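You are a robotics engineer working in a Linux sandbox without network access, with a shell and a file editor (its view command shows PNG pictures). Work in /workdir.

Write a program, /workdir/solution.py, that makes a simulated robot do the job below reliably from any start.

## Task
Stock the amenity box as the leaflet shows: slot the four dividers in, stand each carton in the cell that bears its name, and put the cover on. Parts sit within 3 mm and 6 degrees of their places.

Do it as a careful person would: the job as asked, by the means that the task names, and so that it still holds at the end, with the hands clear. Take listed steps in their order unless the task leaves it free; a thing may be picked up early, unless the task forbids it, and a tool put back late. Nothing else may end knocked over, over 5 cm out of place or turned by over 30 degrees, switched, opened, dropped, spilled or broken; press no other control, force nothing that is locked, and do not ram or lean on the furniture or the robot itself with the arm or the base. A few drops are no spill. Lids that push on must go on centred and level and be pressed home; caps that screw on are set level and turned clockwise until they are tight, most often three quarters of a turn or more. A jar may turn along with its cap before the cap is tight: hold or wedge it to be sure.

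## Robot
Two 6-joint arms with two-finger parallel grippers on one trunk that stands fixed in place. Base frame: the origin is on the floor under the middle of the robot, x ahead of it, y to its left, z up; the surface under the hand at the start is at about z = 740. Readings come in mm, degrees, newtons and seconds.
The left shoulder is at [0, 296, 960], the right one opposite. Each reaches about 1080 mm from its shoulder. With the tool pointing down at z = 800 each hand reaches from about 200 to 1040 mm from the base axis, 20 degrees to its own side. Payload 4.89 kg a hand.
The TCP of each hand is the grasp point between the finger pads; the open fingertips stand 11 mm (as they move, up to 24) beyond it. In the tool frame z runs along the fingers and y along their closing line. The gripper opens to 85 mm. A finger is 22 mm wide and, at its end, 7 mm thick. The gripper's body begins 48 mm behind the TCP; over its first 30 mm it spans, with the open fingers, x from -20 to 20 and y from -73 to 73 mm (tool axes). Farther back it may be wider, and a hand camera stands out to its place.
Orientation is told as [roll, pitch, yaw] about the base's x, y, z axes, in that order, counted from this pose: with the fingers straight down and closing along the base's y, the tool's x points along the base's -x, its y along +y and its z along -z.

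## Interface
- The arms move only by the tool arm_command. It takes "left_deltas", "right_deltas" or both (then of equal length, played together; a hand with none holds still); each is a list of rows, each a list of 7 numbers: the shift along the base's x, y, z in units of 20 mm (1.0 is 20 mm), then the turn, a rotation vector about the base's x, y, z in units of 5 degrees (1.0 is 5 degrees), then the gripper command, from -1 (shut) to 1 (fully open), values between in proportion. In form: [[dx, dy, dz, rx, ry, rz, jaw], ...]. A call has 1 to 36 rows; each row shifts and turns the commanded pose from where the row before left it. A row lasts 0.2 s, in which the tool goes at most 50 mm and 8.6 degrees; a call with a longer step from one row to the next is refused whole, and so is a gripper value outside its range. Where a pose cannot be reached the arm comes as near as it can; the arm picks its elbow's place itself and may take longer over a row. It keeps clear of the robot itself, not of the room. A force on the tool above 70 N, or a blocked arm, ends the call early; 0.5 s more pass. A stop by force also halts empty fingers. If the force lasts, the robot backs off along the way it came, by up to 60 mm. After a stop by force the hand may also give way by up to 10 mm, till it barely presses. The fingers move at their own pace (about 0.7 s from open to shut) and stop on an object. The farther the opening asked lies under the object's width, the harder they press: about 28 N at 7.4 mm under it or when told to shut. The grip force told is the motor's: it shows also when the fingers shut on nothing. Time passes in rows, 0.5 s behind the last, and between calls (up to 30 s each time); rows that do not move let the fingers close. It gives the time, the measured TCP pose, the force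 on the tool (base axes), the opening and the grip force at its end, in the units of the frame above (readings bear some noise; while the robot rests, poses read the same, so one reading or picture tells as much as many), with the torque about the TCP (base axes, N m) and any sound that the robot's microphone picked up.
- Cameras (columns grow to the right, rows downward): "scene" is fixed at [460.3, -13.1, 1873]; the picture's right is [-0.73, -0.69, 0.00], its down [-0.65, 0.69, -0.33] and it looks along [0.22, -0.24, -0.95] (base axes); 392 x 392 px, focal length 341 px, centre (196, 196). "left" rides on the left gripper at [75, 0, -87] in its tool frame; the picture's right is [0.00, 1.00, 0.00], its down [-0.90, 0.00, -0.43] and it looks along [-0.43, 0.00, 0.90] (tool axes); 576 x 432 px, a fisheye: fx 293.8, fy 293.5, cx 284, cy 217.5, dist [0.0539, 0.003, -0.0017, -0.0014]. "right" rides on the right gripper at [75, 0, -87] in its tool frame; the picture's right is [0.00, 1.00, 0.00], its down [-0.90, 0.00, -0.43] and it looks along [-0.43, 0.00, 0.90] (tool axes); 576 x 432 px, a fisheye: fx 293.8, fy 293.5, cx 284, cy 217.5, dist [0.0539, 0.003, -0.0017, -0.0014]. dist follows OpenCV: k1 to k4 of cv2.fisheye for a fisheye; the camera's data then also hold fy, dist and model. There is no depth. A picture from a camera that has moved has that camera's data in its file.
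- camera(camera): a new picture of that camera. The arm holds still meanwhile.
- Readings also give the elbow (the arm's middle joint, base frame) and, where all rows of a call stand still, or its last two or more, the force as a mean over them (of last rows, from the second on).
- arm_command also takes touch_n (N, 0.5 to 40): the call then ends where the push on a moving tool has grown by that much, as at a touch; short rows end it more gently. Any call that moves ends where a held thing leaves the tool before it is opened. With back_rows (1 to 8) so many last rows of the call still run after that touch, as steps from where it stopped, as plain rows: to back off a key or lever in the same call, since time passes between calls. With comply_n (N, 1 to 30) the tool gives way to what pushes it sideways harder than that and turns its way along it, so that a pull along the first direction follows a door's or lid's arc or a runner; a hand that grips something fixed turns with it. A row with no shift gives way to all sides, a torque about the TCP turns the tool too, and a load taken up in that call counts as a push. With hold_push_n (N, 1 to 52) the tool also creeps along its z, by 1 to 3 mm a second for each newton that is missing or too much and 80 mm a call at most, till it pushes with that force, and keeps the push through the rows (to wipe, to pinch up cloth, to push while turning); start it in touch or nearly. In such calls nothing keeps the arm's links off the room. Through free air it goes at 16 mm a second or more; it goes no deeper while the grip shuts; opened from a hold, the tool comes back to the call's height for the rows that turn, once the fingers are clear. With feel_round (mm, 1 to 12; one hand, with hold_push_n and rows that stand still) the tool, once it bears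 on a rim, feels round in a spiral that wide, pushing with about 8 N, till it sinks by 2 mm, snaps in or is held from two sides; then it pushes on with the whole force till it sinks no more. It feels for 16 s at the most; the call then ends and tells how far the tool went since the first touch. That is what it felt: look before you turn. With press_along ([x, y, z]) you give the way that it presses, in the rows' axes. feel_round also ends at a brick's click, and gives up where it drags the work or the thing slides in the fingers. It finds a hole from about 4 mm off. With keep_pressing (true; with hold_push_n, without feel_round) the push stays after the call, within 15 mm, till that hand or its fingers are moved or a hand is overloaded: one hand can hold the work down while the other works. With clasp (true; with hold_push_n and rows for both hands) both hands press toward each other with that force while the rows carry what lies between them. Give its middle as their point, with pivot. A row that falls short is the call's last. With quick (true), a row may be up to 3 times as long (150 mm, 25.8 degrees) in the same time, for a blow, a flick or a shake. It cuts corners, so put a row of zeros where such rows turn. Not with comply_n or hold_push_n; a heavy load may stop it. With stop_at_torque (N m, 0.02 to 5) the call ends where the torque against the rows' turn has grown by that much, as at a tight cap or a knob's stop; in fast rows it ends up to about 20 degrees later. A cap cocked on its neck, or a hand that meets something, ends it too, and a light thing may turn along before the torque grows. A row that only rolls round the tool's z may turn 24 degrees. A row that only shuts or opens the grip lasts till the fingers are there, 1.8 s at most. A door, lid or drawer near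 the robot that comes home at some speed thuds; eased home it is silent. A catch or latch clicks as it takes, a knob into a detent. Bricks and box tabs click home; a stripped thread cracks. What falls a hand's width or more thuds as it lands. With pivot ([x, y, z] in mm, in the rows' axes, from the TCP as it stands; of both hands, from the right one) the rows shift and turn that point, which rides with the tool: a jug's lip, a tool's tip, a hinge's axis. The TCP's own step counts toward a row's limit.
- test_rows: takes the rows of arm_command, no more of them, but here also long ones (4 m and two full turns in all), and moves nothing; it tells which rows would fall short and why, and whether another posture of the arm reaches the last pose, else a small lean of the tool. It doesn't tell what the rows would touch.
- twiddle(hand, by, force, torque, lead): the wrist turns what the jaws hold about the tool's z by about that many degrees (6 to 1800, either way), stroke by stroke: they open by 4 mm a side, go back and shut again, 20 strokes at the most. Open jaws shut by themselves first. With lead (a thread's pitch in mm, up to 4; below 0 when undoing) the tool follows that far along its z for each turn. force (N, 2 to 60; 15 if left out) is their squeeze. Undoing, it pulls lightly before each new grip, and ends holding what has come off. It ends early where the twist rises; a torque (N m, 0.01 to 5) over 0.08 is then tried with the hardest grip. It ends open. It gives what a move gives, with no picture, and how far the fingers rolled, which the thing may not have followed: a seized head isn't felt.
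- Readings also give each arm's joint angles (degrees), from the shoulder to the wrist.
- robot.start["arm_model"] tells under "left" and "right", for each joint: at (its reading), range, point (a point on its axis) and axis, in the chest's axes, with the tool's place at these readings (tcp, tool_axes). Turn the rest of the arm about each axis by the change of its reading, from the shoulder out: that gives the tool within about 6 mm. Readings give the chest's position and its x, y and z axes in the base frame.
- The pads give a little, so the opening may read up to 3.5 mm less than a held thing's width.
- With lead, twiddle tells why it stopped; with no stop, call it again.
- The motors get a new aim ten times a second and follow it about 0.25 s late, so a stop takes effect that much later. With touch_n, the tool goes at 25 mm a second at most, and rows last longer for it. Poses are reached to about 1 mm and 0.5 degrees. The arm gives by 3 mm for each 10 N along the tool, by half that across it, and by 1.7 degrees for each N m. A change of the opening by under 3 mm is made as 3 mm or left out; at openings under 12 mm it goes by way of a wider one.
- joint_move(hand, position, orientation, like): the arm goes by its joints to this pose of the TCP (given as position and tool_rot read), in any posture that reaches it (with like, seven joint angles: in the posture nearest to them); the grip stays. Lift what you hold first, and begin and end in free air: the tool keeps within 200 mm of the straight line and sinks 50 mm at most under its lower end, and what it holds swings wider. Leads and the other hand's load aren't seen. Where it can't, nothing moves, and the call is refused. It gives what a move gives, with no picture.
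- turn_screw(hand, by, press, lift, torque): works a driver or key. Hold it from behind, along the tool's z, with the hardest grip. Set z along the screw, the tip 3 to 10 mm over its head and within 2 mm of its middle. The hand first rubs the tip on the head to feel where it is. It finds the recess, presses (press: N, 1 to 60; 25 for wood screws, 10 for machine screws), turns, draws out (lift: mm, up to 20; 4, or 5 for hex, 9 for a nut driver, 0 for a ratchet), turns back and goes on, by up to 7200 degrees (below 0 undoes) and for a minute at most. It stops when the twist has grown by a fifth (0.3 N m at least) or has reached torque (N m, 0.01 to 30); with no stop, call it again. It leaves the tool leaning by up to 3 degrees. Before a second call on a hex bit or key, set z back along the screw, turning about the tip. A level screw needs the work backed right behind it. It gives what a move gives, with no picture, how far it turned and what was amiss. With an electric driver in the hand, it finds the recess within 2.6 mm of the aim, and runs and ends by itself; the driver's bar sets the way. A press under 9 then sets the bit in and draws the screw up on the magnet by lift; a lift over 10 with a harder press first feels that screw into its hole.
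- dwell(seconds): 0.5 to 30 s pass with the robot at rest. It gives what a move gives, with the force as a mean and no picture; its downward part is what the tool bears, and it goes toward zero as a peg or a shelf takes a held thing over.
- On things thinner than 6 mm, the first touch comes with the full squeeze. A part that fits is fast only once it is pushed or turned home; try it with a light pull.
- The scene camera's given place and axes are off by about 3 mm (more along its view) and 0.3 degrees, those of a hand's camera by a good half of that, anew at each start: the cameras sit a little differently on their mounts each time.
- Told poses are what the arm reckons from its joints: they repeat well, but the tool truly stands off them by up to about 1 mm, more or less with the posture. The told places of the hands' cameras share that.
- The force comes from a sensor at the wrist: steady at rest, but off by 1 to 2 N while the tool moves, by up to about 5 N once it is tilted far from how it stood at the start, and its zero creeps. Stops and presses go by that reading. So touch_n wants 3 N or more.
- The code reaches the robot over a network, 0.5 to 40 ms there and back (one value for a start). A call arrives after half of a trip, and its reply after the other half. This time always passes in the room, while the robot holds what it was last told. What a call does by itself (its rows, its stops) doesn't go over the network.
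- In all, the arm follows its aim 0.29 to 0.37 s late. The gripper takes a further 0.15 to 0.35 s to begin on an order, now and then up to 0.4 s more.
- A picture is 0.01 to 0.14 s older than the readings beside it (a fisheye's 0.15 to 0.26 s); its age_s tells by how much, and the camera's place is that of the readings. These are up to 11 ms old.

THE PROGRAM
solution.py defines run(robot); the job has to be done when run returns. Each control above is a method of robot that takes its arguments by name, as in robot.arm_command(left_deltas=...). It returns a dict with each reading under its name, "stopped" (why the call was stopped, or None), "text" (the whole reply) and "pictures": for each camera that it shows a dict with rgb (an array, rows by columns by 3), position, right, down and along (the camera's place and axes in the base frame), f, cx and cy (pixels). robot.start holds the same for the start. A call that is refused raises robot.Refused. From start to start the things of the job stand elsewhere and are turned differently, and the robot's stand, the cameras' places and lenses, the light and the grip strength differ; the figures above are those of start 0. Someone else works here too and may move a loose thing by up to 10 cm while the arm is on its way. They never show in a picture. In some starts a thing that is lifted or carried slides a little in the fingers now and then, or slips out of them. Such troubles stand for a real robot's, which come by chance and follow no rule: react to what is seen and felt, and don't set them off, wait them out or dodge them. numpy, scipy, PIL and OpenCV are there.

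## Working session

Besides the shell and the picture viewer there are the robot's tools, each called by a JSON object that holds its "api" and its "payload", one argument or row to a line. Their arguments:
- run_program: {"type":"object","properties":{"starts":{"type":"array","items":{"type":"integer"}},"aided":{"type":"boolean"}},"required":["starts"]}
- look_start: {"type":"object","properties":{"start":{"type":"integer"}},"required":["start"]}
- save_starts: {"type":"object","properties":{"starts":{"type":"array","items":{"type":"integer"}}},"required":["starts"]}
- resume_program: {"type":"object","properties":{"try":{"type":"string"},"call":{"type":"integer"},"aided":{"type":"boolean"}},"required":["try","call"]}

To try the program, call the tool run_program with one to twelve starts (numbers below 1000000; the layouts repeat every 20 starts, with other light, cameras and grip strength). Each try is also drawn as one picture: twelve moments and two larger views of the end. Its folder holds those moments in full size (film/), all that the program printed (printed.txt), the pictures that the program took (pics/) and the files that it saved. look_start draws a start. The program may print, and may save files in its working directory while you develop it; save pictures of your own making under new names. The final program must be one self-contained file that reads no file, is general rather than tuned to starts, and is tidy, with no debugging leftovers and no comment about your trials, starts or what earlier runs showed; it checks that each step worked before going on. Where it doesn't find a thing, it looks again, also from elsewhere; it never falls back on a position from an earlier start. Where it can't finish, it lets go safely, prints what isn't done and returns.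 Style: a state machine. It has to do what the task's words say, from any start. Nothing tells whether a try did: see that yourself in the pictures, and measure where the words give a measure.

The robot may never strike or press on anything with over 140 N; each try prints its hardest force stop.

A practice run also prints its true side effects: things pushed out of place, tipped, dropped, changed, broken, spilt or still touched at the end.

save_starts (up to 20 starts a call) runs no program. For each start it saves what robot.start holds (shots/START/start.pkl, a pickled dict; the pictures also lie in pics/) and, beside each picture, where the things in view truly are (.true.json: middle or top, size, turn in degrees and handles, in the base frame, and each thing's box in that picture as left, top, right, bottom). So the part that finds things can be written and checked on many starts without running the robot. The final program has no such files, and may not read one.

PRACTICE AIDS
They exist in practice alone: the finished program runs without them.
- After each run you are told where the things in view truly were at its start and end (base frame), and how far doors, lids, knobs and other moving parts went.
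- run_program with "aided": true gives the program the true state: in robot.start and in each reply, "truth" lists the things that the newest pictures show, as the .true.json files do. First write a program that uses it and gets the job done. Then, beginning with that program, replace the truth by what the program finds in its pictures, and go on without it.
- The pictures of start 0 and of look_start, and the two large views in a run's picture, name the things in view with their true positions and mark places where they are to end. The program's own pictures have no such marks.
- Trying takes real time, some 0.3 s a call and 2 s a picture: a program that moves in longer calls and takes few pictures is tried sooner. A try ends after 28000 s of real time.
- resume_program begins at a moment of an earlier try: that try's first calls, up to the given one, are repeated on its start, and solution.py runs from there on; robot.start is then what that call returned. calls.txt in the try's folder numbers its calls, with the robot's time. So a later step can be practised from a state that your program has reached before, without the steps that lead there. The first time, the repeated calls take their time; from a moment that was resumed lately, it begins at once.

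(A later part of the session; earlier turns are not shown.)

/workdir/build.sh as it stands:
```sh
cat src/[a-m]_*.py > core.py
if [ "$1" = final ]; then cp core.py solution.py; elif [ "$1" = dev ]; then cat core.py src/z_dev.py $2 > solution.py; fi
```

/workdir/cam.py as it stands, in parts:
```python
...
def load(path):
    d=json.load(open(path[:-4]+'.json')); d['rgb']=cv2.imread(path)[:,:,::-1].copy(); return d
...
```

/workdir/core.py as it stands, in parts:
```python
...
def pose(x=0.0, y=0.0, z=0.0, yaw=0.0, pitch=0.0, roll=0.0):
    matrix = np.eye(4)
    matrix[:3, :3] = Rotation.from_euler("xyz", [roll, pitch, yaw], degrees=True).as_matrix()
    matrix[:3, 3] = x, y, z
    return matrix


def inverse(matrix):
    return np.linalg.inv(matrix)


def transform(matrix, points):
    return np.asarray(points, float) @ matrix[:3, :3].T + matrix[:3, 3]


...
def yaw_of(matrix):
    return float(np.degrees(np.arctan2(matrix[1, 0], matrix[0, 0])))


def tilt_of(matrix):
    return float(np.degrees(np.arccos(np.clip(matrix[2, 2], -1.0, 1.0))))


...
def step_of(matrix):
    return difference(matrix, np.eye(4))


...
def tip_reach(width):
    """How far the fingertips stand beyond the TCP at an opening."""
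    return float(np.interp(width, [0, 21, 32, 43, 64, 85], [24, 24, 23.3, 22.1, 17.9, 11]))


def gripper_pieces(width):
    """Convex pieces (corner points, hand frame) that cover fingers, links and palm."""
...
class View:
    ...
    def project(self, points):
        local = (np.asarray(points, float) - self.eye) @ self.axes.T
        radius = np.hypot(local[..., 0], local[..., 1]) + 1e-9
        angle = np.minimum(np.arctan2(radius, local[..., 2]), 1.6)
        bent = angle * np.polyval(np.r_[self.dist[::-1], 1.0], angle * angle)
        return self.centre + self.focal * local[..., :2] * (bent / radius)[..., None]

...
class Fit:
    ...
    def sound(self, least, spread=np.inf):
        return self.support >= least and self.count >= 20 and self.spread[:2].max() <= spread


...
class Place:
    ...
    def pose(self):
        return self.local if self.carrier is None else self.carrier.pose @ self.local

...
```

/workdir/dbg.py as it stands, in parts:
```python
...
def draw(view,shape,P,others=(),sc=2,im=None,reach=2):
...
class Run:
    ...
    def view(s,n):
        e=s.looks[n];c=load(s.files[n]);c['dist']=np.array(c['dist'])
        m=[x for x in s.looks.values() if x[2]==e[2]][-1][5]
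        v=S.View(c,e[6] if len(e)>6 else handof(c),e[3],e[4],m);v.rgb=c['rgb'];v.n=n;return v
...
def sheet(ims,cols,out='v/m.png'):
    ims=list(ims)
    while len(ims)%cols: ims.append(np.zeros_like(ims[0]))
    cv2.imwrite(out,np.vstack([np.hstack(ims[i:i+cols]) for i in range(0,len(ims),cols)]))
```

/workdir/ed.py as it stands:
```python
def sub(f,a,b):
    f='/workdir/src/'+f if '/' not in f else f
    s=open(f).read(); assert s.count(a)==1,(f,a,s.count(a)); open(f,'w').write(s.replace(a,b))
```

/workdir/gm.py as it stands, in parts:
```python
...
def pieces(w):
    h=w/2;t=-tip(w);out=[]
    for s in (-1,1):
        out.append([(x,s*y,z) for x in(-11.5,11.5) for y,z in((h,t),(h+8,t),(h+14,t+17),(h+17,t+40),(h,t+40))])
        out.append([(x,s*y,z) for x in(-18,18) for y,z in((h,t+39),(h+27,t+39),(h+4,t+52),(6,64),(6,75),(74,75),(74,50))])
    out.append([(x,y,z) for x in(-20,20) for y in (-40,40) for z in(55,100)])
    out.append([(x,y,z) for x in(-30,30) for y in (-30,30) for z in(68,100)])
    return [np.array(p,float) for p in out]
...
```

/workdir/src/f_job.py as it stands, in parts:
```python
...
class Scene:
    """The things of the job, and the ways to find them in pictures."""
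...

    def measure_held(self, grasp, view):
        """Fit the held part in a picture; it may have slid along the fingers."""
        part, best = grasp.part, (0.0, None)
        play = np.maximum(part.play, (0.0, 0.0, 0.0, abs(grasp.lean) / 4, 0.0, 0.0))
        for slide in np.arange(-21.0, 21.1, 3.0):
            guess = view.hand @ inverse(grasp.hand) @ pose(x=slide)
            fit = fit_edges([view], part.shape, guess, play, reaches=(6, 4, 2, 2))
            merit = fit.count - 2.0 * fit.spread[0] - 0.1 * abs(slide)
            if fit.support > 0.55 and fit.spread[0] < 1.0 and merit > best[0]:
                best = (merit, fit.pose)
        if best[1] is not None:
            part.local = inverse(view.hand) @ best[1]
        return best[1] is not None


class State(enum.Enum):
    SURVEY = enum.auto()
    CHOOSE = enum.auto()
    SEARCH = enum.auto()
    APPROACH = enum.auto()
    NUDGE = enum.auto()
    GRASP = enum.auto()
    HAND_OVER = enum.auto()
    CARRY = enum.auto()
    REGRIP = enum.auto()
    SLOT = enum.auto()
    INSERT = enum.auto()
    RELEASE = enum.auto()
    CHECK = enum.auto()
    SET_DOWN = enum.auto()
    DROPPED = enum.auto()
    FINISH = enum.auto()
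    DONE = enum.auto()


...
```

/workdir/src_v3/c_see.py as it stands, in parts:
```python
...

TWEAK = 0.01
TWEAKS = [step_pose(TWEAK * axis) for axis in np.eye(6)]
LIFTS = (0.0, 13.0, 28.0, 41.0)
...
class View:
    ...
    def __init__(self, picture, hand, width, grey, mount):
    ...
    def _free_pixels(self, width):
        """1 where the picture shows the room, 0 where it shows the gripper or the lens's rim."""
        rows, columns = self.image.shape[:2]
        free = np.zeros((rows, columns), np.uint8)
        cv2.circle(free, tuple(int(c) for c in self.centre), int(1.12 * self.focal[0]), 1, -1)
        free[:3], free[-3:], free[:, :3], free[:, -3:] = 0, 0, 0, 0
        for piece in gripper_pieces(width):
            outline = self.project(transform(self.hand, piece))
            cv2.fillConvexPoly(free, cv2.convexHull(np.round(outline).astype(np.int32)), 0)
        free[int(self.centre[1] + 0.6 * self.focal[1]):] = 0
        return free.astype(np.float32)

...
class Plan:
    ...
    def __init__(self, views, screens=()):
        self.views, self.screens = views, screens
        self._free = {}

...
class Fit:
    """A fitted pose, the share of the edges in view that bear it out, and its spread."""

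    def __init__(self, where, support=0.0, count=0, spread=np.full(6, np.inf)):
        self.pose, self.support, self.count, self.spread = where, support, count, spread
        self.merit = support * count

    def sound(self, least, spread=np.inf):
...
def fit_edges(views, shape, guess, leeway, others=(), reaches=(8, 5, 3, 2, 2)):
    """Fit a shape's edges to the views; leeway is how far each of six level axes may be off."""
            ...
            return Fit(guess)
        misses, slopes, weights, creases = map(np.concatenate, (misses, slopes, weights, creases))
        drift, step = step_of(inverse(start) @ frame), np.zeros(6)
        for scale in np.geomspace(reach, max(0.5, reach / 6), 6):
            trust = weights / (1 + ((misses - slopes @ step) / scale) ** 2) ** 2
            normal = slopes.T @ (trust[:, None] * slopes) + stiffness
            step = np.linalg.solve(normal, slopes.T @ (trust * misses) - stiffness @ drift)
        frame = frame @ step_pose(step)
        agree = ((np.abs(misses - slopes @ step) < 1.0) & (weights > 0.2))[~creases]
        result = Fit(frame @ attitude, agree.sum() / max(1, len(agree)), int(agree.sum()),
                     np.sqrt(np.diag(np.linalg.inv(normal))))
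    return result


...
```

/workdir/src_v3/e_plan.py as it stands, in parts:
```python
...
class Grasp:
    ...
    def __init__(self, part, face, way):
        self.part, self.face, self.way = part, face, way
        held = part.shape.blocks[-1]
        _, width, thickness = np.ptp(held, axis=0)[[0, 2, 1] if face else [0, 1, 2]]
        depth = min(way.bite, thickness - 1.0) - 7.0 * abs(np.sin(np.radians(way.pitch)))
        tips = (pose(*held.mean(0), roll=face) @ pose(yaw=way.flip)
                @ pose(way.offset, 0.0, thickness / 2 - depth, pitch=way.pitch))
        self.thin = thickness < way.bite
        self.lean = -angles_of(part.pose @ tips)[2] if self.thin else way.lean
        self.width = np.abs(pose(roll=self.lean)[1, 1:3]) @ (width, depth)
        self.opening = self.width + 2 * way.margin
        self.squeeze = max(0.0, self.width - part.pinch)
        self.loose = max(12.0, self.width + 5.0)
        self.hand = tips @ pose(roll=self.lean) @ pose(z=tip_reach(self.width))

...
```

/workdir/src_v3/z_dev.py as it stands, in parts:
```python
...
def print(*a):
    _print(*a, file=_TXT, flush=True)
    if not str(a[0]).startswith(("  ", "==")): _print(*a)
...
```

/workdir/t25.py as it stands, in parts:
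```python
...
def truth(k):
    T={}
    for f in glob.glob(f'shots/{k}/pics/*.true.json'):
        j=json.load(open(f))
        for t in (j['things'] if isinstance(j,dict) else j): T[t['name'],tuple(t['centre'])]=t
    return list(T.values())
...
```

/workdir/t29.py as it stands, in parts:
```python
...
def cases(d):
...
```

```bash
cd /workdir && python - <<'E'
from ed import sub
sub('c_see.py', '''    def __init__(self, where, support=0.0, count=0, spread=np.full(6, np.inf)):
        self.pose, self.support, self.count, self.spread = where, support, count, spread
        self.merit = support * count
''', '''    def __init__(self, where, agree=np.zeros(0, bool), creases=np.zeros(0, bool),
                 spread=np.full(6, np.inf)):
        self.pose, self.spread = where, spread
        self.count = int(agree[~creases].sum())
        self.support = self.count / max(1, np.sum(~creases))
        self.merit = self.support * self.count
        self.balance = int(agree.sum() - (~agree[~creases]).sum())
''')
sub('c_see.py', '''        agree = ((np.abs(misses - slopes @ step) < 1.0) & (weights > 0.2))[~creases]
        result = Fit(frame @ attitude, agree.sum() / max(1, len(agree)), int(agree.sum()),
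                     np.sqrt(np.diag(np.linalg.inv(normal))))
''', '''        agree = (np.abs(misses - slopes @ step) < 1.0) & (weights > 0.2)
        result = Fit(frame @ attitude, agree, creases, np.sqrt(np.diag(np.linalg.inv(normal))))
''')
E
sh build.sh dev; cat > t30.py <<'E'
from t29 import *
from multiprocessing import Pool
import itertools,time
def old(v,sh,g,lee):
    best=(0,None)
    for slide in np.arange(-21,21.1,3):
        f=S.fit_edges([v],sh,g@S.pose(x=slide),lee,reaches=(6,4,2,2))
        m=f.count-2*f.spread[0]-.1*abs(slide)
        if f.support>.55 and f.spread[0]<1 and m>best[0]: best=(m,f)
    return best[1]
def new(v,sh,g,lee):
    if sh.size[1]==5 and CRE: sh.creases=True
    top=S.pose(z=sh.blocks[-1][1,2]-5)
    def rate(q):
        f=S.fit_edges([v],sh,q,lee,reaches=(6,4,2,2))
        d=S.step_of(S.inverse(g@top)@f.pose@top)
        return f.balance-np.interp(abs(d[0]),(1.5,5,25),(0,9,12))-0.7*min(abs(d[4]),6)-0.7*min(abs(d[2]),6),f
    m,b=max((rate(g@top@S.pose(z=-s,pitch=p)@S.inverse(top)) for s in (0,4,8) for p in (0,5,-5,10,-10)),key=lambda e:e[0])
    m,b=max([(m,b)]+[rate(q@S.pose(x=s)) for q in (g,b.pose) for s in np.arange(-21,21.1,3)],key=lambda e:e[0])
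    return b if b.support>.55 else None
CRE=1
def job(d):
    out=[]
    for r,n,v,sh,g,lee,t in cases(d):
        row=[]
        for fn in (old,new):
            f=fn(v,sh,g,lee)
            if f is None: row.append((99,0,0,0,0,0));continue
            l=S.transform(S.inverse(f.pose),t['centre'])-(0,0,sh.size[2]/2+11*(sh.size[0]==137))
            row.append((*l,t['tilt']-S.tilt_of(f.pose),f.support,f.spread[0]))
        out.append(('%s%d'%(sh.colour,sh.size[0]),r[:3]+r[9:],n,row))
    return out
if __name__=='__main__':
    A=sum(Pool(2).map(job,[d for d in sorted(sum([glob.glob('runs/'+a+'*') for a in sys.argv[1:]],[])) if '022_start38' not in d],1),[])
    X=np.array([a[3] for a in A])
    for k in (0,1):
        ok=abs(X[:,k,0])<2.5;print('rms',np.sqrt((X[ok,k,:4]**2).mean(0)).round(2),'bad',(~ok).sum(),'of',len(ok))
    for a in A:
        x=np.array(a[3])
        if (abs(x[:,0])>2.2).any() or (abs(x[:,2])>2.5).any() or (abs(x[:,3])>2.2).any(): print(a[:3],x.round(1).tolist())
E
time python t30.py 024 022
```

```text
rms [0.72 0.58 1.17 1.04] bad 12 of 262
rms [0.75 0.58 2.24 1.2 ] bad 1 of 262
('wood311', '02222', 10) [[-0.7, 0.2, -3.6, 2.8, 0.9, 0.2], [-0.7, 0.1, -3.6, 2.8, 0.9, 0.2]]
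('wood113', '02222', 14) [[4.5, -0.1, -0.7, -0.4, 1.0, 0.2], [0.5, -0.1, 1.5, -0.5, 1.0, 0.3]]
('wood113', '02222', 15) [[5.6, 0.5, -1.3, -0.3, 0.9, 0.4], [-0.0, 0.5, 2.7, -0.4, 1.0, 0.2]]
('wood113', '02222', 16) [[-0.0, 0.6, 1.9, -0.2, 0.9, 0.2], [-0.2, 0.6, 3.0, -0.2, 1.0, 0.2]]
('blue55', '02222', 32) [[99, 0, 0, 0, 0, 0], [99, 0, 0, 0, 0, 0]]
('blue55', '02222', 35) [[0.2, -1.0, -0.0, 4.4, 0.7, 1.0], [0.2, -1.0, 1.0, 0.1, 0.7, 0.8]]
('wood113', '02223', 26) [[2.9, 0.6, -0.7, -0.5, 1.0, 0.3], [0.2, 0.6, 1.1, -0.5, 1.0, 0.2]]
('wood311', '02229', 10) [[-0.7, 0.5, 0.1, -0.4, 0.9, 0.2], [-0.2, 0.5, 7.7, -0.4, 0.9, 0.2]]
('green160', '02230', 56) [[0.3, -1.3, 1.8, -0.5, 0.9, 0.2], [0.7, -1.4, 3.5, -2.0, 0.9, 0.1]]
('red55', '02230', 64) [[0.1, -0.8, 2.2, -0.7, 0.8, 0.6], [-0.3, -0.8, 2.7, -1.1, 0.9, 0.6]]
('wood311', '02231', 6) [[-0.1, -0.4, 0.1, -0.2, 0.9, 0.2], [0.2, -0.4, 3.7, -0.2, 0.9, 0.2]]
('wood311', '02231', 10) [[-0.8, 0.1, -0.4, -0.4, 0.9, 0.2], [-0.5, 0.2, 3.4, -0.4, 0.9, 0.2]]
('wood311', '02232', 6) [[0.1, 0.5, -0.8, -0.1, 1.0, 0.2], [0.5, 0.6, 7.2, -4.9, 1.0, 0.2]]
('green160', '02232', 42) [[0.2, 2.0, -5.6, 9.7, 0.6, 0.3], [0.5, 1.8, -8.2, 10.9, 0.7, 0.3]]
('green160', '02232', 43) [[0.3, 1.7, -4.6, 9.7, 0.8, 0.2], [0.3, 1.7, -4.6, 9.7, 0.8, 0.2]]
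('green160', '02232', 46) [[-0.8, -0.9, -3.5, -0.3, 0.8, 0.5], [-0.9, -0.9, -2.4, -1.3, 0.9, 0.5]]
('wood311', '02233', 6) [[-0.8, -0.2, 0.2, 0.8, 0.9, 0.2], [0.1, -0.1, 7.7, 0.7, 0.9, 0.2]]
('wood311', '02233', 10) [[0.3, 0.2, 1.0, -0.4, 0.9, 0.2], [1.2, 0.3, 8.6, -0.4, 0.9, 0.2]]
('purple55', '02233', 58) [[-0.5, 0.2, 0.0, -0.8, 0.9, 0.5], [-0.4, 0.1, 0.3, -3.1, 0.9, 0.6]]
('wood311', '02234', 10) [[-0.9, 0.4, 0.7, -0.5, 0.9, 0.2], [-0.7, 0.5, 8.9, -5.2, 0.9, 0.2]]
('pink55', '02234', 26) [[0.6, -0.9, 2.1, -1.3, 0.8, 0.6], [1.0, -1.0, 2.6, -1.7, 0.8, 0.6]]
('green160', '02234', 38) [[5.0, -0.6, 3.6, -0.4, 0.8, 0.3], [-0.3, -0.7, 4.7, -1.3, 0.9, 0.1]]
('green160', '02234', 39) [[1.0, -0.6, 2.4, 1.0, 0.9, 0.2], [1.0, -0.6, 2.7, 1.0, 0.9, 0.1]]
('green160', '02234', 43) [[-0.1, -0.0, 2.1, -0.9, 0.9, 0.2], [-0.4, 0.2, 4.5, -1.6, 0.9, 0.2]]
('wood311', '02235', 6) [[1.5, 0.3, 1.1, -0.1, 0.9, 0.2], [1.9, 0.4, 4.7, -0.1, 1.0, 0.2]]
('wood311', '02235', 10) [[1.4, -0.4, 1.2, -0.1, 0.9, 0.2], [2.1, -0.2, 8.9, -0.1, 1.0, 0.2]]
('wood311', '02235', 11) [[1.4, 0.4, 1.8, -0.1, 1.0, 0.2], [1.7, 0.4, 5.1, -0.1, 1.0, 0.2]]
('wood311', '02237', 6) [[-1.3, 1.0, 0.1, 0.8, 0.9, 0.2], [-0.6, 1.0, 6.9, 0.7, 0.9, 0.2]]
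('wood311', '02237', 10) [[-1.0, 1.0, 1.0, -0.2, 1.0, 0.2], [-0.3, 1.0, 8.2, -0.3, 1.0, 0.2]]
('wood113', '02237', 14) [[-0.8, -0.2, 1.6, 0.8, 0.8, 0.2], [-0.9, -0.3, 2.6, 0.7, 1.0, 0.2]]
('wood113', '02237', 24) [[3.0, -0.7, -1.6, -0.1, 1.0, 0.4], [-1.7, -0.7, 2.0, -0.1, 1.0, 0.2]]
('wood113', '02237', 25) [[-0.9, -0.0, -0.4, 0.9, 0.8, 0.2], [-1.3, -0.0, 2.6, 0.9, 1.0, 0.3]]
('green160', '02237', 48) [[4.5, -0.6, 1.7, -1.3, 0.8, 0.3], [-0.3, -0.5, 0.7, -0.5, 1.0, 0.2]]
('wood311', '02422', 6) [[-0.8, 0.0, 1.0, -0.2, 0.9, 0.2], [-0.5, -0.0, 4.7, -0.2, 0.9, 0.2]]
('wood311', '02422', 10) [[-3.0, 0.7, -10.3, 6.9, 0.9, 0.2], [-1.8, 0.7, -2.2, 2.1, 0.9, 0.2]]
('wood113', '02422', 15) [[4.7, -0.3, -0.9, 0.9, 1.0, 0.2], [-0.7, -0.3, 2.9, 0.9, 1.0, 0.2]]
('wood311', '02424', 15) [[-0.5, -0.0, 0.1, -0.2, 0.9, 0.2], [0.3, -0.0, 7.4, -0.1, 1.0, 0.2]]
('wood137', '02424', 73) [[2.3, -0.1, 1.1, -0.3, 0.8, 0.1], [2.2, -0.1, 1.2, -0.2, 0.8, 0.1]]
('black55', '02430', 22) [[-0.3, -0.3, 2.6, -0.6, 0.8, 0.5], [-0.3, -0.3, 2.5, -0.5, 0.8, 0.5]]
('wood311', '02432', 6) [[0.0, 0.3, 0.7, -0.2, 1.0, 0.2], [0.4, 0.3, 4.0, -0.2, 1.0, 0.2]]
('wood311', '02432', 10) [[-0.4, 0.3, -0.2, -0.1, 0.9, 0.2], [-0.0, 0.3, 3.4, -0.1, 1.0, 0.2]]
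('red55', '02432', 52) [[-1.0, -0.2, 1.3, -0.4, 0.8, 0.7], [-1.7, -0.1, 1.4, -2.7, 0.9, 0.8]]
('wood311', '02433', 6) [[-0.9, -0.2, 0.4, -0.1, 0.9, 0.2], [-0.1, -0.1, 8.0, -0.2, 0.9, 0.2]]
('wood113', '02433', 20) [[-0.3, 0.6, 0.4, -0.1, 0.8, 0.2], [-0.7, 0.5, 3.2, -0.1, 1.0, 0.2]]
('wood311', '02438', 6) [[-0.4, 0.4, 0.7, -0.2, 0.9, 0.2], [-0.0, 0.3, 4.5, -0.2, 0.9, 0.2]]
('wood113', '02438', 19) [[5.2, 0.8, -2.2, -0.3, 0.8, 0.3], [-0.6, 0.8, -0.1, -0.2, 0.8, 0.5]]
('white160', '02438', 36) [[-3.8, -0.2, -0.1, -2.0, 0.9, 0.2], [0.6, -0.1, 1.1, -0.4, 0.9, 0.1]]
('white160', '02438', 37) [[-7.2, 0.4, 1.9, 0.9, 0.9, 0.3], [0.1, 0.4, 1.9, 0.3, 0.9, 0.3]]
('purple55', '02438', 64) [[-0.8, -0.4, 0.5, -0.2, 0.9, 0.5], [-0.5, -0.4, 0.6, -2.3, 0.9, 0.4]]
real	1m31.763s
user	2m35.835s
sys	0m0.493s
```

```bash
cd /workdir && python - <<'E'
import re
s=open('t30.py').read()
a=s.index('def new');b=s.index('CRE=1')
s=s[:a]+'''def new(v,sh,g,lee):
    if sh.size[1]==5 and CRE: sh.creases=True
    def rate(q):
        f=S.fit_edges([v],sh,q,lee,reaches=(6,4,2,2))
        d=S.step_of(S.inverse(g)@f.pose)
        return f.balance-np.interp(abs(d[0]),(1.5,5,25),(0,9,12))-KZ*abs(d[2]),f
    m,b=max([rate(g@S.pose(x=s)) for s in np.arange(-21,21.1,3)],key=lambda e:e[0])
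    return b if b.support>.55 else None
import os
KZ=float(os.environ['KZ']);CRE=int(os.environ['CRE'])
'''+s[b+6:]
s=s.replace("for fn in (old,new)","for fn in (new,)").replace("for k in (0,1):","for k in (0,):").replace("abs(x[:,2])>2.5","abs(x[:,2])>3").replace("abs(x[:,3])>2.2","abs(x[:,3])>3")
open('t30.py','w').write(s)
E
for v in "0 0" "1 0" "1 1.5"; do set -- $v; echo CRE $1 KZ $2; CRE=$1 KZ=$2 python t30.py 024 022; done
```

```text
CRE 0 KZ 0
rms [0.72 0.58 1.18 1.04] bad 9 of 262
('wood311', '02222', 10) [[-0.7, 0.2, -3.6, 2.8, 0.9, 0.2]]
('wood113', '02222', 14) [[4.5, -0.1, -0.7, -0.4, 1.0, 0.2]]
('wood113', '02222', 15) [[5.6, 0.5, -1.3, -0.3, 0.9, 0.4]]
('blue55', '02222', 32) [[99, 0, 0, 0, 0, 0]]
('blue55', '02222', 35) [[0.2, -1.0, -0.0, 4.4, 0.7, 1.0]]
('green160', '02232', 42) [[0.2, 2.0, -5.6, 9.7, 0.6, 0.3]]
('green160', '02232', 43) [[0.3, 1.7, -4.6, 9.7, 0.8, 0.2]]
('green160', '02232', 46) [[-0.8, -0.9, -3.6, -0.4, 0.8, 0.5]]
('wood113', '02237', 24) [[3.0, -0.7, -1.6, -0.1, 1.0, 0.4]]
('wood311', '02422', 10) [[-3.0, 0.7, -10.3, 6.9, 0.9, 0.2]]
('wood137', '02424', 73) [[2.3, -0.1, 1.1, -0.3, 0.8, 0.1]]
('wood113', '02433', 16) [[2.8, 0.1, -0.8, -0.1, 0.9, 1.3]]
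('wood113', '02433', 20) [[2.8, 0.6, 0.4, -0.1, 0.9, 1.3]]
('wood113', '02438', 19) [[5.2, 0.8, -2.2, -0.3, 0.8, 0.3]]
('white160', '02438', 37) [[-7.2, 0.4, 1.9, 0.9, 0.9, 0.3]]
CRE 1 KZ 0
rms [0.72 0.58 1.18 1.04] bad 8 of 262
('wood311', '02222', 10) [[-0.7, 0.2, -3.6, 2.8, 0.9, 0.2]]
('blue55', '02222', 32) [[99, 0, 0, 0, 0, 0]]
('blue55', '02222', 35) [[0.2, -1.0, -0.0, 4.4, 0.7, 1.0]]
('wood113', '02229', 15) [[3.5, 0.2, -0.8, -0.3, 0.9, 0.2]]
('green160', '02232', 42) [[0.2, 2.0, -5.6, 9.7, 0.6, 0.3]]
('green160', '02232', 43) [[0.3, 1.7, -4.6, 9.7, 0.8, 0.2]]
('green160', '02232', 46) [[-0.8, -0.9, -3.6, -0.4, 0.8, 0.5]]
('wood113', '02233', 18) [[2.7, -0.0, -0.4, 0.6, 0.9, 0.2]]
('wood113', '02237', 25) [[2.5, -0.0, -0.6, 0.9, 0.8, 0.2]]
('wood311', '02422', 10) [[-3.0, 0.7, -10.3, 6.9, 0.9, 0.2]]
('wood113', '02422', 17) [[3.0, -0.1, -0.3, -0.2, 0.9, 0.2]]
('wood137', '02424', 73) [[2.3, -0.1, 1.1, -0.3, 0.8, 0.1]]
('wood113', '02433', 16) [[2.3, 0.1, -0.5, -0.1, 0.9, 0.2]]
('wood113', '02433', 20) [[2.9, 0.6, 0.4, -0.1, 0.9, 0.2]]
('white160', '02438', 37) [[-7.2, 0.4, 1.9, 0.9, 0.9, 0.3]]
CRE 1 KZ 1.5
rms [0.72 0.58 1.16 1.04] bad 9 of 262
('wood311', '02222', 10) [[-0.7, 0.1, -3.6, 2.8, 0.9, 0.2]]
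('wood113', '02222', 16) [[3.6, 0.6, 0.1, -0.2, 0.9, 0.2]]
('blue55', '02222', 32) [[99, 0, 0, 0, 0, 0]]
('blue55', '02222', 35) [[0.2, -1.0, -0.0, 4.4, 0.7, 1.0]]
('green160', '02232', 42) [[0.2, 2.0, -5.6, 9.7, 0.6, 0.3]]
('green160', '02232', 43) [[0.3, 1.7, -4.6, 9.7, 0.8, 0.2]]
('green160', '02232', 46) [[-0.9, -0.8, -3.6, -0.2, 0.8, 0.5]]
('wood113', '02233', 18) [[2.7, -0.0, -0.4, 0.6, 0.9, 0.2]]
('wood113', '02237', 25) [[2.5, -0.0, -0.6, 0.9, 0.8, 0.2]]
('wood311', '02422', 10) [[-3.0, 0.7, -10.3, 6.9, 0.9, 0.2]]
('wood113', '02422', 17) [[3.0, -0.1, -0.3, -0.2, 0.9, 0.2]]
('wood137', '02424', 73) [[2.3, -0.1, 1.1, -0.3, 0.8, 0.1]]
('wood113', '02433', 16) [[2.3, 0.1, -0.5, -0.1, 0.9, 0.2]]
('wood113', '02433', 20) [[2.9, 0.6, 0.4, -0.1, 0.9, 0.2]]
('white160', '02438', 36) [[-3.8, -0.2, -0.1, -2.0, 0.9, 0.2]]
('white160', '02438', 37) [[-7.2, 0.4, 1.9, 0.9, 0.9, 0.3]]
```

```bash
cd /workdir && cat > t31.py <<'E'
from t29 import *
ims=[]
for a in sys.argv[1:]:
    r,n=a.split(':')
    for _,m,v,sh,g,lee,t in cases('runs/'+r):
        if m!=int(n): continue
        P=g.copy();c=S.transform(g,(0,0,sh.size[2]/2));P[:3,3]+=np.array(t['centre'])-c
        s=np.sign(P[:3,0]@v.hand[:3,0]);L,W,H=sh.size
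        sc=6;im=cv2.resize(v.rgb[:,:,::-1],None,fx=sc,fy=sc,interpolation=cv2.INTER_CUBIC)
        q=v.project(S.transform(P,[(-s*L/2,y,z) for y in (-W/2,W/2) for z in (0,H)]))
        for p in q: cv2.circle(im,tuple(((p+.5)*sc).astype(int)),2,(0,0,255),-1)
        x,y=(q.mean(0)*sc).astype(int);ims.append(im[y-170:y+170,x-130:x+130].copy())
sheet(ims,len(ims))
E
python t31.py 022_start22:14 022_start29:15 022_start33:18 024_start33:20 024_start38:19
```

```text
(no output)
```

View /workdir/v/m.png

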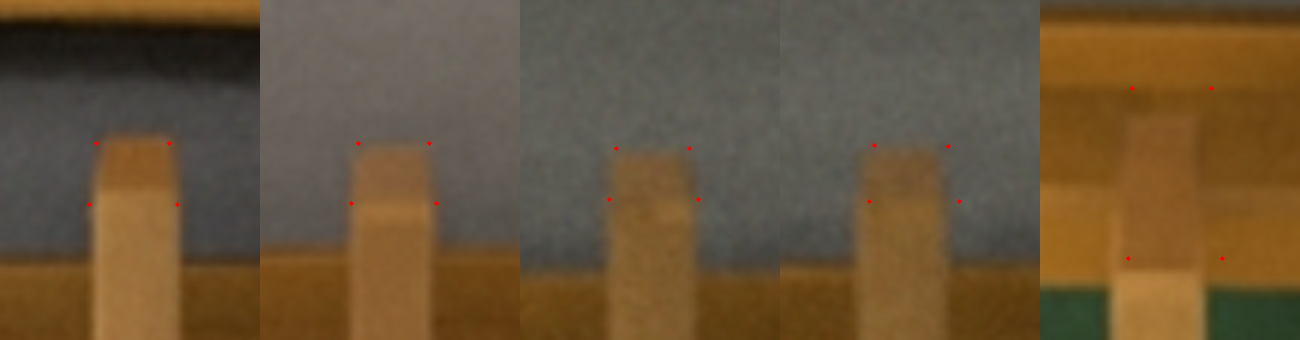

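```bash
cd /workdir && cat > t32.py <<'E'
from t29 import *
for a in sys.argv[1:]:
    r,n=a.split(':')
    for _,m,v,sh,g,lee,t in cases('runs/'+r):
        if m!=int(n): continue
        sh.creases=True;out={}
        tx=S.transform(S.inverse(g),t['centre'])[0]
        for s in np.arange(-9,9.1,1.5):
            f=S.fit_edges([v],sh,g@S.pose(x=s),lee,reaches=(6,4,2,2));d=S.step_of(S.inverse(g)@f.pose)
            out[round(float(d[0]),1)]=(f.balance,f.count,round(float(d[2]),1))
        print(a,'true %.1f'%tx,'sgn',np.sign(g[:3,0]@v.hand[:3,0]),sorted(out.items()))
E
python t32.py 022_start29:15 022_start33:18 024_start33:20 024_start38:37 024_start38:36
```

```text
022_start29:15 true -0.7 sgn 1.0 [(-9.0, (18, 33, -0.0)), (-4.2, (39, 40, 0.4)), (-0.7, (32, 37, -0.0)), (3.4, (22, 34, -0.0)), (3.5, (22, 34, -0.0)), (7.5, (10, 28, 0.1)), (9.0, (4, 26, 0.0))]
022_start33:18 true -0.2 sgn 1.0 [(-9.0, (18, 33, 0.0)), (-2.9, (43, 43, -0.6)), (0.0, (30, 38, 0.0)), (3.3, (18, 32, 0.0)), (3.4, (16, 31, 0.0)), (6.0, (10, 28, 0.1)), (7.5, (11, 29, 0.0)), (9.0, (8, 28, 0.1))]
024_start33:20 true 0.6 sgn 1.0 [(-9.0, (12, 30, 0.1)), (-7.5, (16, 32, 0.0)), (-2.2, (39, 40, 0.1)), (0.9, (32, 38, 0.1)), (4.4, (26, 37, 0.0)), (4.5, (26, 37, 0.0)), (7.5, (14, 31, -0.0)), (9.0, (10, 29, 0.0))]
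024_start38:37 true -2.5 sgn -1.0 [(-9.1, (64, 79, 0.2)), (-7.5, (67, 81, -0.0)), (-5.5, (79, 87, -0.3)), (1.8, (73, 87, -1.3)), (4.4, (49, 79, -1.7))]
024_start38:36 true -0.9 sgn -1.0 [(-9.3, (33, 79, -0.4)), (-7.5, (34, 80, -0.5)), (-1.6, (93, 100, -0.7)), (2.4, (95, 101, 0.5)), (5.6, (51, 79, -0.6)), (9.0, (46, 76, -0.6))]
```

```bash
cd /workdir && sed -e 's/-s\*L\/2/s*L\/2/' -e 's/for z in (0,H)/for z in (H,)/' -e 's/sc=6/sc=8/' t31.py > t31b.py && python t31b.py 022_start22:14 022_start29:15 022_start33:18 024_start33:20 022_start29:10
```

```text
Traceback (most recent call last):
  File "/workdir/t31b.py", line 13, in <module>
    sheet(ims,len(ims))
    ~~~~~^^^^^^^^^^^^^^
  File "/workdir/dbg.py", line 50, in sheet
    cv2.imwrite(out,np.vstack([np.hstack(ims[i:i+cols]) for i in range(0,len(ims),cols)]))
                               ~~~~~~~~~^^^^^^^^^^^^^^^
ValueError: all the input array dimensions except for the concatenation axis must match exactly, but along dimension 0, the array at index 0 has size 340 and the array at index 4 has size 0
```

View /workdir/v/m.png

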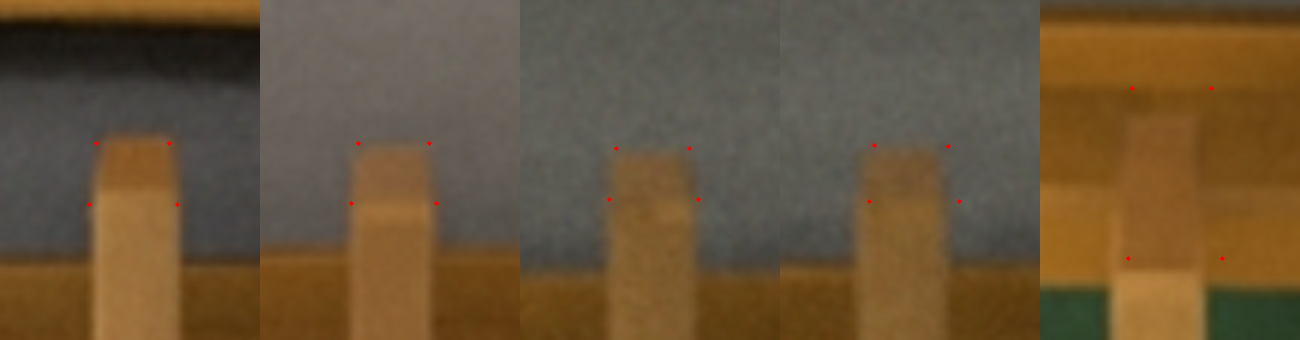

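```bash
cd /workdir && cat > t33.py <<'E'
from t29 import *
ims=[]
for a in sys.argv[1:]:
    r,n,s=a.split(':')
    for _,m,v,sh,g,lee,t in cases('runs/'+r):
        if m!=int(n): continue
        sh.creases=True
        f=S.fit_edges([v],sh,g@S.pose(x=float(s)),lee,reaches=(6,4,2,2))
        im=draw(v,sh,f.pose,(),3);ims.append(im[330:1150,720:990].copy());print(a,f.balance,f.count,S.step_of(S.inverse(g)@f.pose).round(1))
sheet(ims,len(ims))
E
python t33.py 022_start33:18:0 022_start33:18:-3 022_start29:15:0 022_start29:15:-4
```

```text
022_start33:18:0 33 39 [ 0.  -0.2  0.   0.  -0.   0.2]
022_start33:18:-3 43 43 [-2.9 -0.2 -0.6  0.   0.   0.2]
022_start29:15:0 32 37 [-0.7 -0.1 -0.   0.  -0.  -0.1]
022_start29:15:-4 39 40 [-4.2 -0.1  0.4  0.  -0.  -0.1]
```

View /workdir/v/m.png

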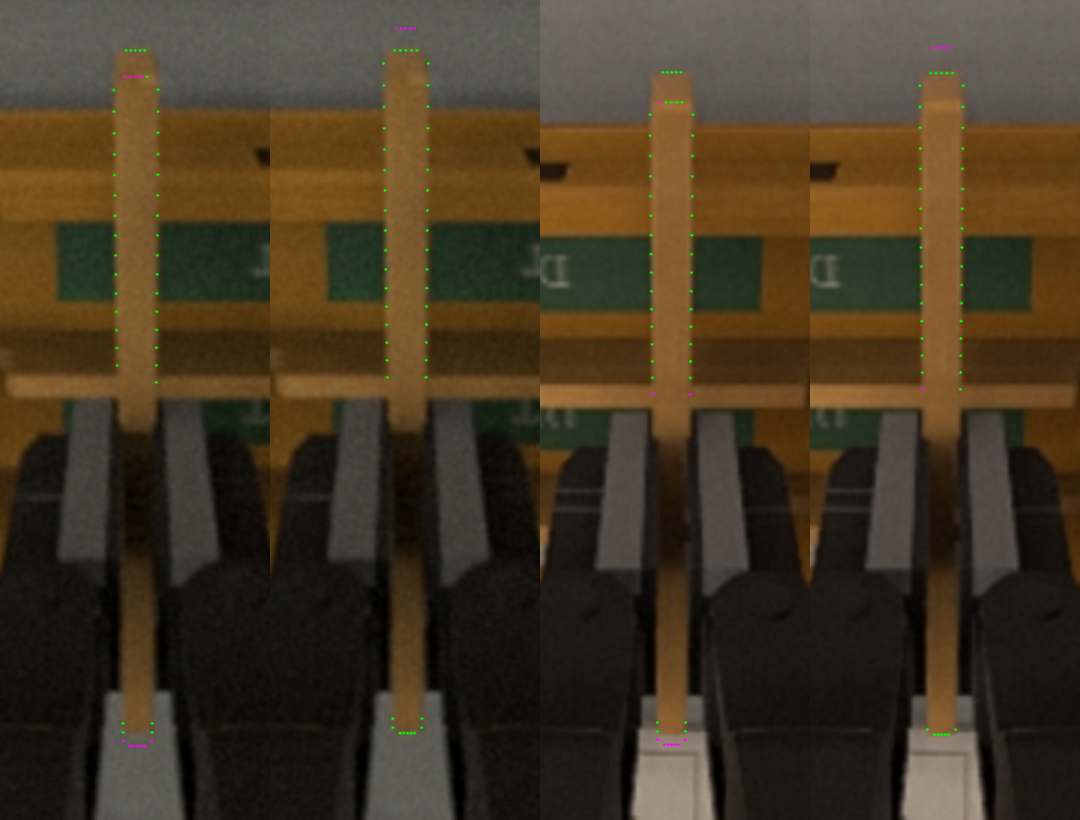

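```bash
cd /workdir && cat > t34.py <<'E'
from t29 import *
from multiprocessing import Pool
def job(d):
    Z=collections.defaultdict(list);R=Run(d)
    for r,n,v,sh,g,lee,t in cases(d):
        if sh.size[0] in (311,137) or t['tilt']>1: continue
        P=g.copy();P[:3,3]+=np.array(t['centre'])-S.transform(g,(0,0,sh.size[2]/2))
        sh.creases=True
        f=max((S.fit_edges([v],sh,P@S.pose(z=z),(2,1,4,.2,.2,1),reaches=(6,4,2,2)) for z in (0,-2,2)),key=lambda f:f.balance)
        Z[R.looks[n][2][0]+str(int(sh.size[0]))].append(f.pose[2,3]-P[2,3])
    M={e[2][0]:e[5].round(1).tolist() for e in R.looks.values()}
    return d[5:],{k:round(float(np.median(v)),1) for k,v in sorted(Z.items())},M
for o in Pool(2).map(job,sorted(sum([glob.glob('runs/'+a+'*') for a in sys.argv[1:]],[])),1): print(*o)
E
python t34.py 024 022_start2 022_start31 022_start34 022_start35; python -c "
import json,glob
t=json.load(open(glob.glob('shots/0/*scene*.true.json')[0] if glob.glob('shots/0/*scene*.true.json') else glob.glob('shots/0/pics/*scene*.true.json')[0]))
t=t if isinstance(t,list) else t['things']
for x in t: print(x['name'],x.get('size'))" | sort -u | head -30
```

```text
022_start22 {'l113': -2.4, 'r160': 0.3, 'r55': -0.2} {'l': [0.3, -0.4, -1.7], 'r': [2.0, -0.5, -2.2]}
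022_start23 {'l113': -1.3, 'r160': -0.6, 'r55': -0.8} {'l': [2.0, -0.4, 0.7], 'r': [0.5, -0.6, -3.3]}
022_start29 {'l113': -2.1, 'r160': 0.4, 'r55': 0.5} {'l': [-2.2, 0.2, 0.4], 'r': [0.2, 1.8, 1.3]}
022_start31 {'l113': -2.3, 'r160': -0.7, 'r55': -0.8} {'l': [0.0, 0.3, -0.5], 'r': [1.3, -0.5, -1.5]}
022_start34 {'l113': -1.6, 'r160': -1.5, 'r55': -1.4} {'l': [-0.5, -0.9, 3.8], 'r': [-2.2, 2.0, -0.4]}
022_start35 {'l113': -1.6, 'r160': -0.9, 'r55': -0.9} {'l': [2.2, 1.1, 0.9], 'r': [-1.5, -0.2, -1.6]}
024_start22 {'l113': -2.2, 'r160': -0.3, 'r55': -0.2} {'l': [0.4, -0.4, -1.8], 'r': [2.1, -0.5, -2.2]}
024_start24 {'l113': -1.5, 'l55': -1.3, 'r160': -1.3, 'r55': -1.1} {'l': [-0.7, -0.3, 0.3], 'r': [0.3, 1.0, -0.0]}
024_start30 {'l113': -2.1, 'r160': -1.5, 'r55': -1.7} {'l': [-0.9, 3.3, 0.1], 'r': [0.2, -1.6, -0.5]}
024_start32 {'l113': -1.1, 'r160': -1.4, 'r55': -0.9} {'l': [-0.4, 0.4, -1.6], 'r': [-0.8, -0.5, 1.8]}
024_start33 {'l113': -2.6, 'r160': -0.7, 'r55': -1.1} {'l': [2.0, -0.7, -2.5], 'r': [1.8, -0.0, -0.6]}
024_start38 {'l113': -0.2, 'r160': -0.9, 'r55': -0.8} {'l': [-0.6, -0.5, 2.6], 'r': [1.4, 0.8, 1.5]}
amenity box [335.0, 137.0, 30.0]
bamboo cover [335.0, 137.0, 62.0]
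comb carton [160.0, 22.0, 34.0]
cotton buds carton [55.0, 22.0, 34.0]
dental kit carton [160.0, 22.0, 34.0]
divider stand [160.0, 90.0, 13.0]
ear plugs carton [55.0, 22.0, 34.0]
hand cream carton [55.0, 22.0, 34.0]
long divider [311.0, 5.0, 22.0]
sewing kit carton [55.0, 22.0, 34.0]
shoe sponge carton [55.0, 22.0, 34.0]
short divider [113.0, 5.0, 22.0]
shower cap carton [55.0, 22.0, 34.0]
```

```bash
cd /workdir && python - <<'E'
from ed import sub
sub('c_see.py', '''        for piece in gripper_pieces(width):
            outline = self.project(transform(self.hand, piece))
''', '''        pieces = gripper_pieces(width)
        if width < NARROW_SLIT:
            pieces.append(np.r_[pieces[1], pieces[3]])
        for piece in pieces:
            outline = self.project(transform(self.hand, piece))
''')
sub('c_see.py', '''TWEAK = 0.01
''', '''NARROW_SLIT = 8.0
TWEAK = 0.01
''')
E
sh build.sh dev; for v in "0 0" "1 0"; do set -- $v; echo CRE $1 KZ $2; CRE=$1 KZ=$2 python t30.py 024 022 | grep -v -e green -e blue; done
```

```text
CRE 0 KZ 0
rms [0.72 0.58 1.17 1.04] bad 8 of 262
('wood311', '02222', 10) [[-0.7, 0.2, -3.6, 2.8, 0.9, 0.2]]
('wood113', '02222', 14) [[4.5, -0.1, -0.7, -0.4, 1.0, 0.2]]
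('wood113', '02222', 15) [[5.6, 0.5, -1.3, -0.3, 0.9, 0.4]]
('wood113', '02222', 20) [[2.4, 0.8, -0.3, 0.5, 0.9, 0.4]]
('wood113', '02237', 24) [[3.0, -0.7, -1.6, -0.1, 1.0, 0.4]]
('wood311', '02422', 10) [[-3.0, 0.7, -10.3, 6.9, 0.9, 0.2]]
('wood137', '02424', 73) [[2.3, -0.1, 1.1, -0.3, 0.8, 0.1]]
('wood113', '02433', 16) [[2.8, 0.1, -0.8, -0.1, 0.9, 1.3]]
('wood113', '02433', 20) [[2.8, 0.6, 0.4, -0.1, 0.9, 1.3]]
('white160', '02438', 37) [[-7.2, 0.4, 1.9, 0.9, 0.9, 0.3]]
CRE 1 KZ 0
rms [0.71 0.58 1.18 1.04] bad 9 of 262
('wood311', '02222', 10) [[-0.7, 0.2, -3.6, 2.8, 0.9, 0.2]]
('wood113', '02222', 20) [[3.6, 0.8, -0.4, 0.5, 0.9, 0.4]]
('wood113', '02229', 15) [[3.5, 0.2, -0.8, -0.3, 0.9, 0.2]]
('wood113', '02233', 18) [[2.7, -0.0, -0.4, 0.6, 0.9, 0.2]]
('wood113', '02237', 25) [[2.5, -0.0, -0.6, 0.9, 0.8, 0.2]]
('wood311', '02422', 10) [[-3.0, 0.7, -10.3, 6.9, 0.9, 0.2]]
('wood113', '02422', 17) [[3.0, -0.1, -0.3, -0.2, 0.9, 0.2]]
('wood137', '02424', 73) [[2.3, -0.1, 1.1, -0.3, 0.8, 0.1]]
('wood113', '02433', 16) [[2.3, 0.1, -0.5, -0.1, 0.9, 0.2]]
('wood113', '02433', 20) [[2.9, 0.6, 0.4, -0.1, 0.9, 0.2]]
('white160', '02438', 37) [[-7.2, 0.4, 1.9, 0.9, 0.9, 0.3]]
```

```bash
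cd /workdir && python - <<'E'
from ed import sub
sub('c_see.py', '''            pieces.append(np.r_[pieces[1], pieces[3]])
''', '''            pieces = [np.concatenate(pieces)]
''')
E
sh build.sh dev; for v in "0 0" "1 0"; do set -- $v; echo CRE $1 KZ $2; CRE=$1 KZ=$2 python t30.py 024 022 | grep -v -e green -e blue; done; python t33.py 022_start33:18:0 022_start22:14:0 022_start22:20:0 022_start29:10:0
```

```text
CRE 0 KZ 0
rms [0.72 0.57 1.08 1.03] bad 3 of 262
('wood311', '02222', 10) [[-0.7, -0.1, -3.7, 2.8, 0.8, 0.2]]
('wood113', '02222', 20) [[2.3, 0.8, -0.3, 0.5, 0.9, 0.5]]
('wood311', '02422', 10) [[-3.0, 0.6, -10.5, 6.9, 0.8, 0.2]]
('wood137', '02424', 73) [[2.3, -0.1, 1.1, -0.3, 0.8, 0.1]]
('white160', '02438', 37) [[-7.2, 0.4, 1.9, 0.9, 0.9, 0.3]]
CRE 1 KZ 0
rms [0.69 0.57 1.09 1.03] bad 4 of 262
('wood311', '02222', 10) [[-0.7, -0.1, -3.7, 2.8, 0.8, 0.2]]
('wood113', '02222', 20) [[3.6, 0.8, -0.4, 0.5, 0.9, 0.4]]
('wood311', '02422', 10) [[-3.0, 0.6, -10.5, 6.9, 0.8, 0.2]]
('wood137', '02424', 73) [[2.3, -0.1, 1.1, -0.3, 0.8, 0.1]]
('white160', '02438', 37) [[-7.2, 0.4, 1.9, 0.9, 0.9, 0.3]]
022_start33:18:0 36 35 [ 0.  -0.3  0.   0.  -0.   0.1]
022_start22:14:0 38 35 [ 0.7 -0.1 -0.   0.  -0.  -0.2]
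022_start22:20:0 20 23 [-0.4 -0.1 -0.   0.  -0.   0.1]
022_start29:10:0 37 48 [ 1.2  0.1 -0.2 -0.  -0.   0.1]
```

```bash
cd /workdir && python - <<'E'
from ed import sub
s=open('src/f_job.py').read()
a=s.index('    def measure_held');b=s.index('class State')
s=s[:a]+'''    def measure_held(self, grasp, view):
        """Fit the held part in a picture; it may have slid or swung between the pads."""
        part = grasp.part
        play = np.maximum(part.play, (0.0, 0.0, 0.0, abs(grasp.lean) / 4, 0.0, 0.0))
        grip = pose(*transform(grasp.hand, (0.0, 0.0, 5.0 - tip_reach(grasp.width))))
        pads = view.hand @ inverse(grasp.hand) @ grip

        def rated(shift):
            guess = pads @ shift @ inverse(grip)
            fit = fit_edges([view], part.shape, guess, play, reaches=(6, 4, 2, 2))
            slide = abs((inverse(pads) @ fit.pose @ grip)[0, 3])
            return fit.balance - np.interp(slide, (1.5, 5.0, 25.0), (0.0, 9.0, 12.0)), fit

        shifts = [pose(x=slide) for slide in np.arange(-21.0, 21.1, 3.0)]
        shifts += [pose(pitch=swing * play[4]) for swing in (-2.0, 2.0)]
        _, fit = max(map(rated, shifts), key=lambda entry: entry[0])
        if fit.sound(0.55):
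            part.local = inverse(view.hand) @ fit.pose
        return fit.sound(0.55)


'''+s[b:]
open('src/f_job.py','w').write(s)
s=open('t30.py').read()
a=s.index('def new');b=s.index('import os')
s=s[:a]+'''def new(v,sh,g,lee):
    class P: play=lee;shape=sh;local=None
    class G: part=P;lean=0;width=sh.blocks[-1][1,1]*2;hand=S.inverse(g)@v.hand
    if not S.Scene.measure_held(None,G,v): return None
    return S.Fit(v.hand@P.local)
'''+s[b:]
open('t30.py','w').write(s)
E
sh build.sh dev; CRE=0 KZ=0 python t30.py 024 022 | sed 's/, 0.0, inf//'
```

```text
rms [0.71 0.57 1.12 1.19] bad 2 of 262
('wood311', '02222', 10) [[-0.7, -0.1, -3.7, 2.8]]
('wood113', '02222', 20) [[2.3, 0.8, -0.3, 0.5]]
('blue55', '02222', 32) [[99, 0, 0, 0, 0, 0]]
('black55', '02229', 23) [[-0.4, -0.5, -2.1, -6.2]]
('green160', '02230', 56) [[0.7, -1.3, 3.3, -2.0]]
('green160', '02232', 42) [[0.2, 2.0, -5.6, 9.7]]
('green160', '02232', 43) [[0.3, 1.7, -4.6, 9.7]]
('black55', '02233', 22) [[-1.4, 0.4, 0.4, -4.0]]
('green160', '02234', 38) [[-0.2, -0.6, 3.6, -0.8]]
('wood311', '02422', 10) [[-3.1, 0.6, -11.0, 6.5]]
('red55', '02422', 49) [[0.3, -0.0, 0.5, -3.7]]
('wood137', '02424', 73) [[2.3, -0.1, 1.1, -0.3]]
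('red55', '02430', 46) [[0.5, 0.2, 2.2, -3.7]]
('red55', '02433', 48) [[0.2, 0.4, 1.5, -3.6]]
```

```bash
cd /workdir && python - <<'E'
from ed import sub
sub('f_job.py', '''            slide = abs((inverse(pads) @ fit.pose @ grip)[0, 3])
            return fit.balance - np.interp(slide, (1.5, 5.0, 25.0), (0.0, 9.0, 12.0)), fit
''', '''            slide, swing = np.abs(step_of(inverse(pads) @ fit.pose @ grip))[[0, 4]]
            doubt = np.interp(slide, (1.5, 5.0, 25.0), (0.0, 9.0, 12.0)) + 1.5 * swing
            return fit.balance - doubt, fit
''')
E
sh build.sh dev; CRE=0 KZ=0 python t30.py 024 022 | sed 's/, 0.0, inf//'
```

```text
rms [0.71 0.57 1.16 1.12] bad 2 of 262
('wood311', '02222', 10) [[-0.7, -0.1, -3.7, 2.8]]
('wood113', '02222', 20) [[2.3, 0.8, -0.3, 0.5]]
('blue55', '02222', 32) [[99, 0, 0, 0, 0, 0]]
('blue55', '02222', 35) [[0.2, -1.0, -0.0, 4.4]]
('green160', '02230', 56) [[0.7, -1.3, 3.3, -2.0]]
('green160', '02232', 42) [[0.3, 1.7, -7.2, 11.7]]
('green160', '02232', 43) [[0.3, 1.7, -4.6, 9.7]]
('green160', '02232', 46) [[-0.9, -0.8, -3.6, -0.2]]
('green160', '02234', 38) [[-0.2, -0.6, 3.6, -0.8]]
('wood311', '02422', 10) [[-3.1, 0.6, -11.0, 6.5]]
('wood137', '02424', 73) [[2.3, -0.1, 1.1, -0.3]]
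```

```bash
cd /workdir && python - <<'E'
from ed import sub
sub('e_plan.py', '''self.loose = max(12.0, self.width + 5.0)''', '''self.loose = max(12.0, self.width + 3.2)''')
E
cat > t35.py <<'E'
from dbg import *
import sys,collections
E=collections.defaultdict(list)
for d in sorted(sum([glob.glob('runs/'+a+'*') for a in sys.argv[1:]],[])):
    if '022_start38' in d: continue
    R=Run(d);B={};C={}
    for e in R.log:
        if e[0]=='fit' and e[7][0]==8 and len(e[1])==1:
            n=e[1][0]
            if e[2][0]==335: B[n]=max(B.get(n,(0,None)),(e[9],e[8]),key=lambda x:x[0])
            elif e[2][1]==22 and e[8][2,3]>745: C[n]=max(C.get(n,(0,None)),(e[9],e[8],e[2][0]),key=lambda x:x[0])
    for n in C:
        if n not in B or n not in R.truth: continue
        b=[t for t in R.truth[n] if t['name']=='amenity box'];c=min(R.truth[n],key=lambda t:np.linalg.norm(t['centre']-C[n][1][:3,3]-[0,0,17]))
        if not b: continue
        Bt=S.pose(*b[0]['centre'][:2],740,S.yaw_of(B[n][1]))
        e=S.transform(S.inverse(B[n][1]),C[n][1][:3,3])-S.transform(S.inverse(Bt),c['centre'])
        E[int(C[n][2])].append((*e[:2],C[n][0],B[n][0]))
        if np.hypot(*e[:2])>1.7: print(d[5:],n,c['name'],e[:2].round(1),round(C[n][0],2),round(B[n][0],2))
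for k,v in E.items(): v=np.array(v);print(k,len(v),v.mean(0).round(2),v.std(0).round(2),v.min(0).round(2))
E
python t35.py 022 024
```

```text
022_start16 51 ear plugs carton [5.1 0.3] 0.94 0.78
022_start23 51 dental kit carton [-1.6 -0.8] 1.0 0.87
022_start30 73 sewing kit carton [ 2.1 -0.9] 0.98 1.0
022_start31 31 shower cap carton [-1.8  0.2] 0.91 0.86
022_start32 23 shoe sponge carton [-0.2 14.3] 0.81 0.87
022_start34 48 hand cream carton [ 1.8 -0.2] 0.75 0.93
022_start34 56 sewing kit carton [ 1.9 -0.8] 0.76 0.9
022_start37 58 hand cream carton [ 1.9 -1. ] 0.75 0.84
024_start24 52 hand cream carton [1.7 0.1] 0.7 0.98
024_start30 55 sewing kit carton [ 2.2 -0.8] 0.87 0.99
024_start32 53 hand cream carton [2.  0.4] 0.71 0.97
024_start33 33 shower cap carton [ 1.7 -0.6] 0.96 1.0
024_start33 49 hand cream carton [2. 0.] 0.81 0.97
024_start38 69 sewing kit carton [1.9 0.2] 0.99 0.99
55 126 [0.17 0.08 0.86 0.92] [1.06 1.35 0.09 0.06] [-1.76 -1.08  0.6   0.66]
160 63 [-0.05 -0.02  0.97  0.92] [0.55 0.43 0.04 0.04] [-1.62 -1.    0.82  0.85]
```

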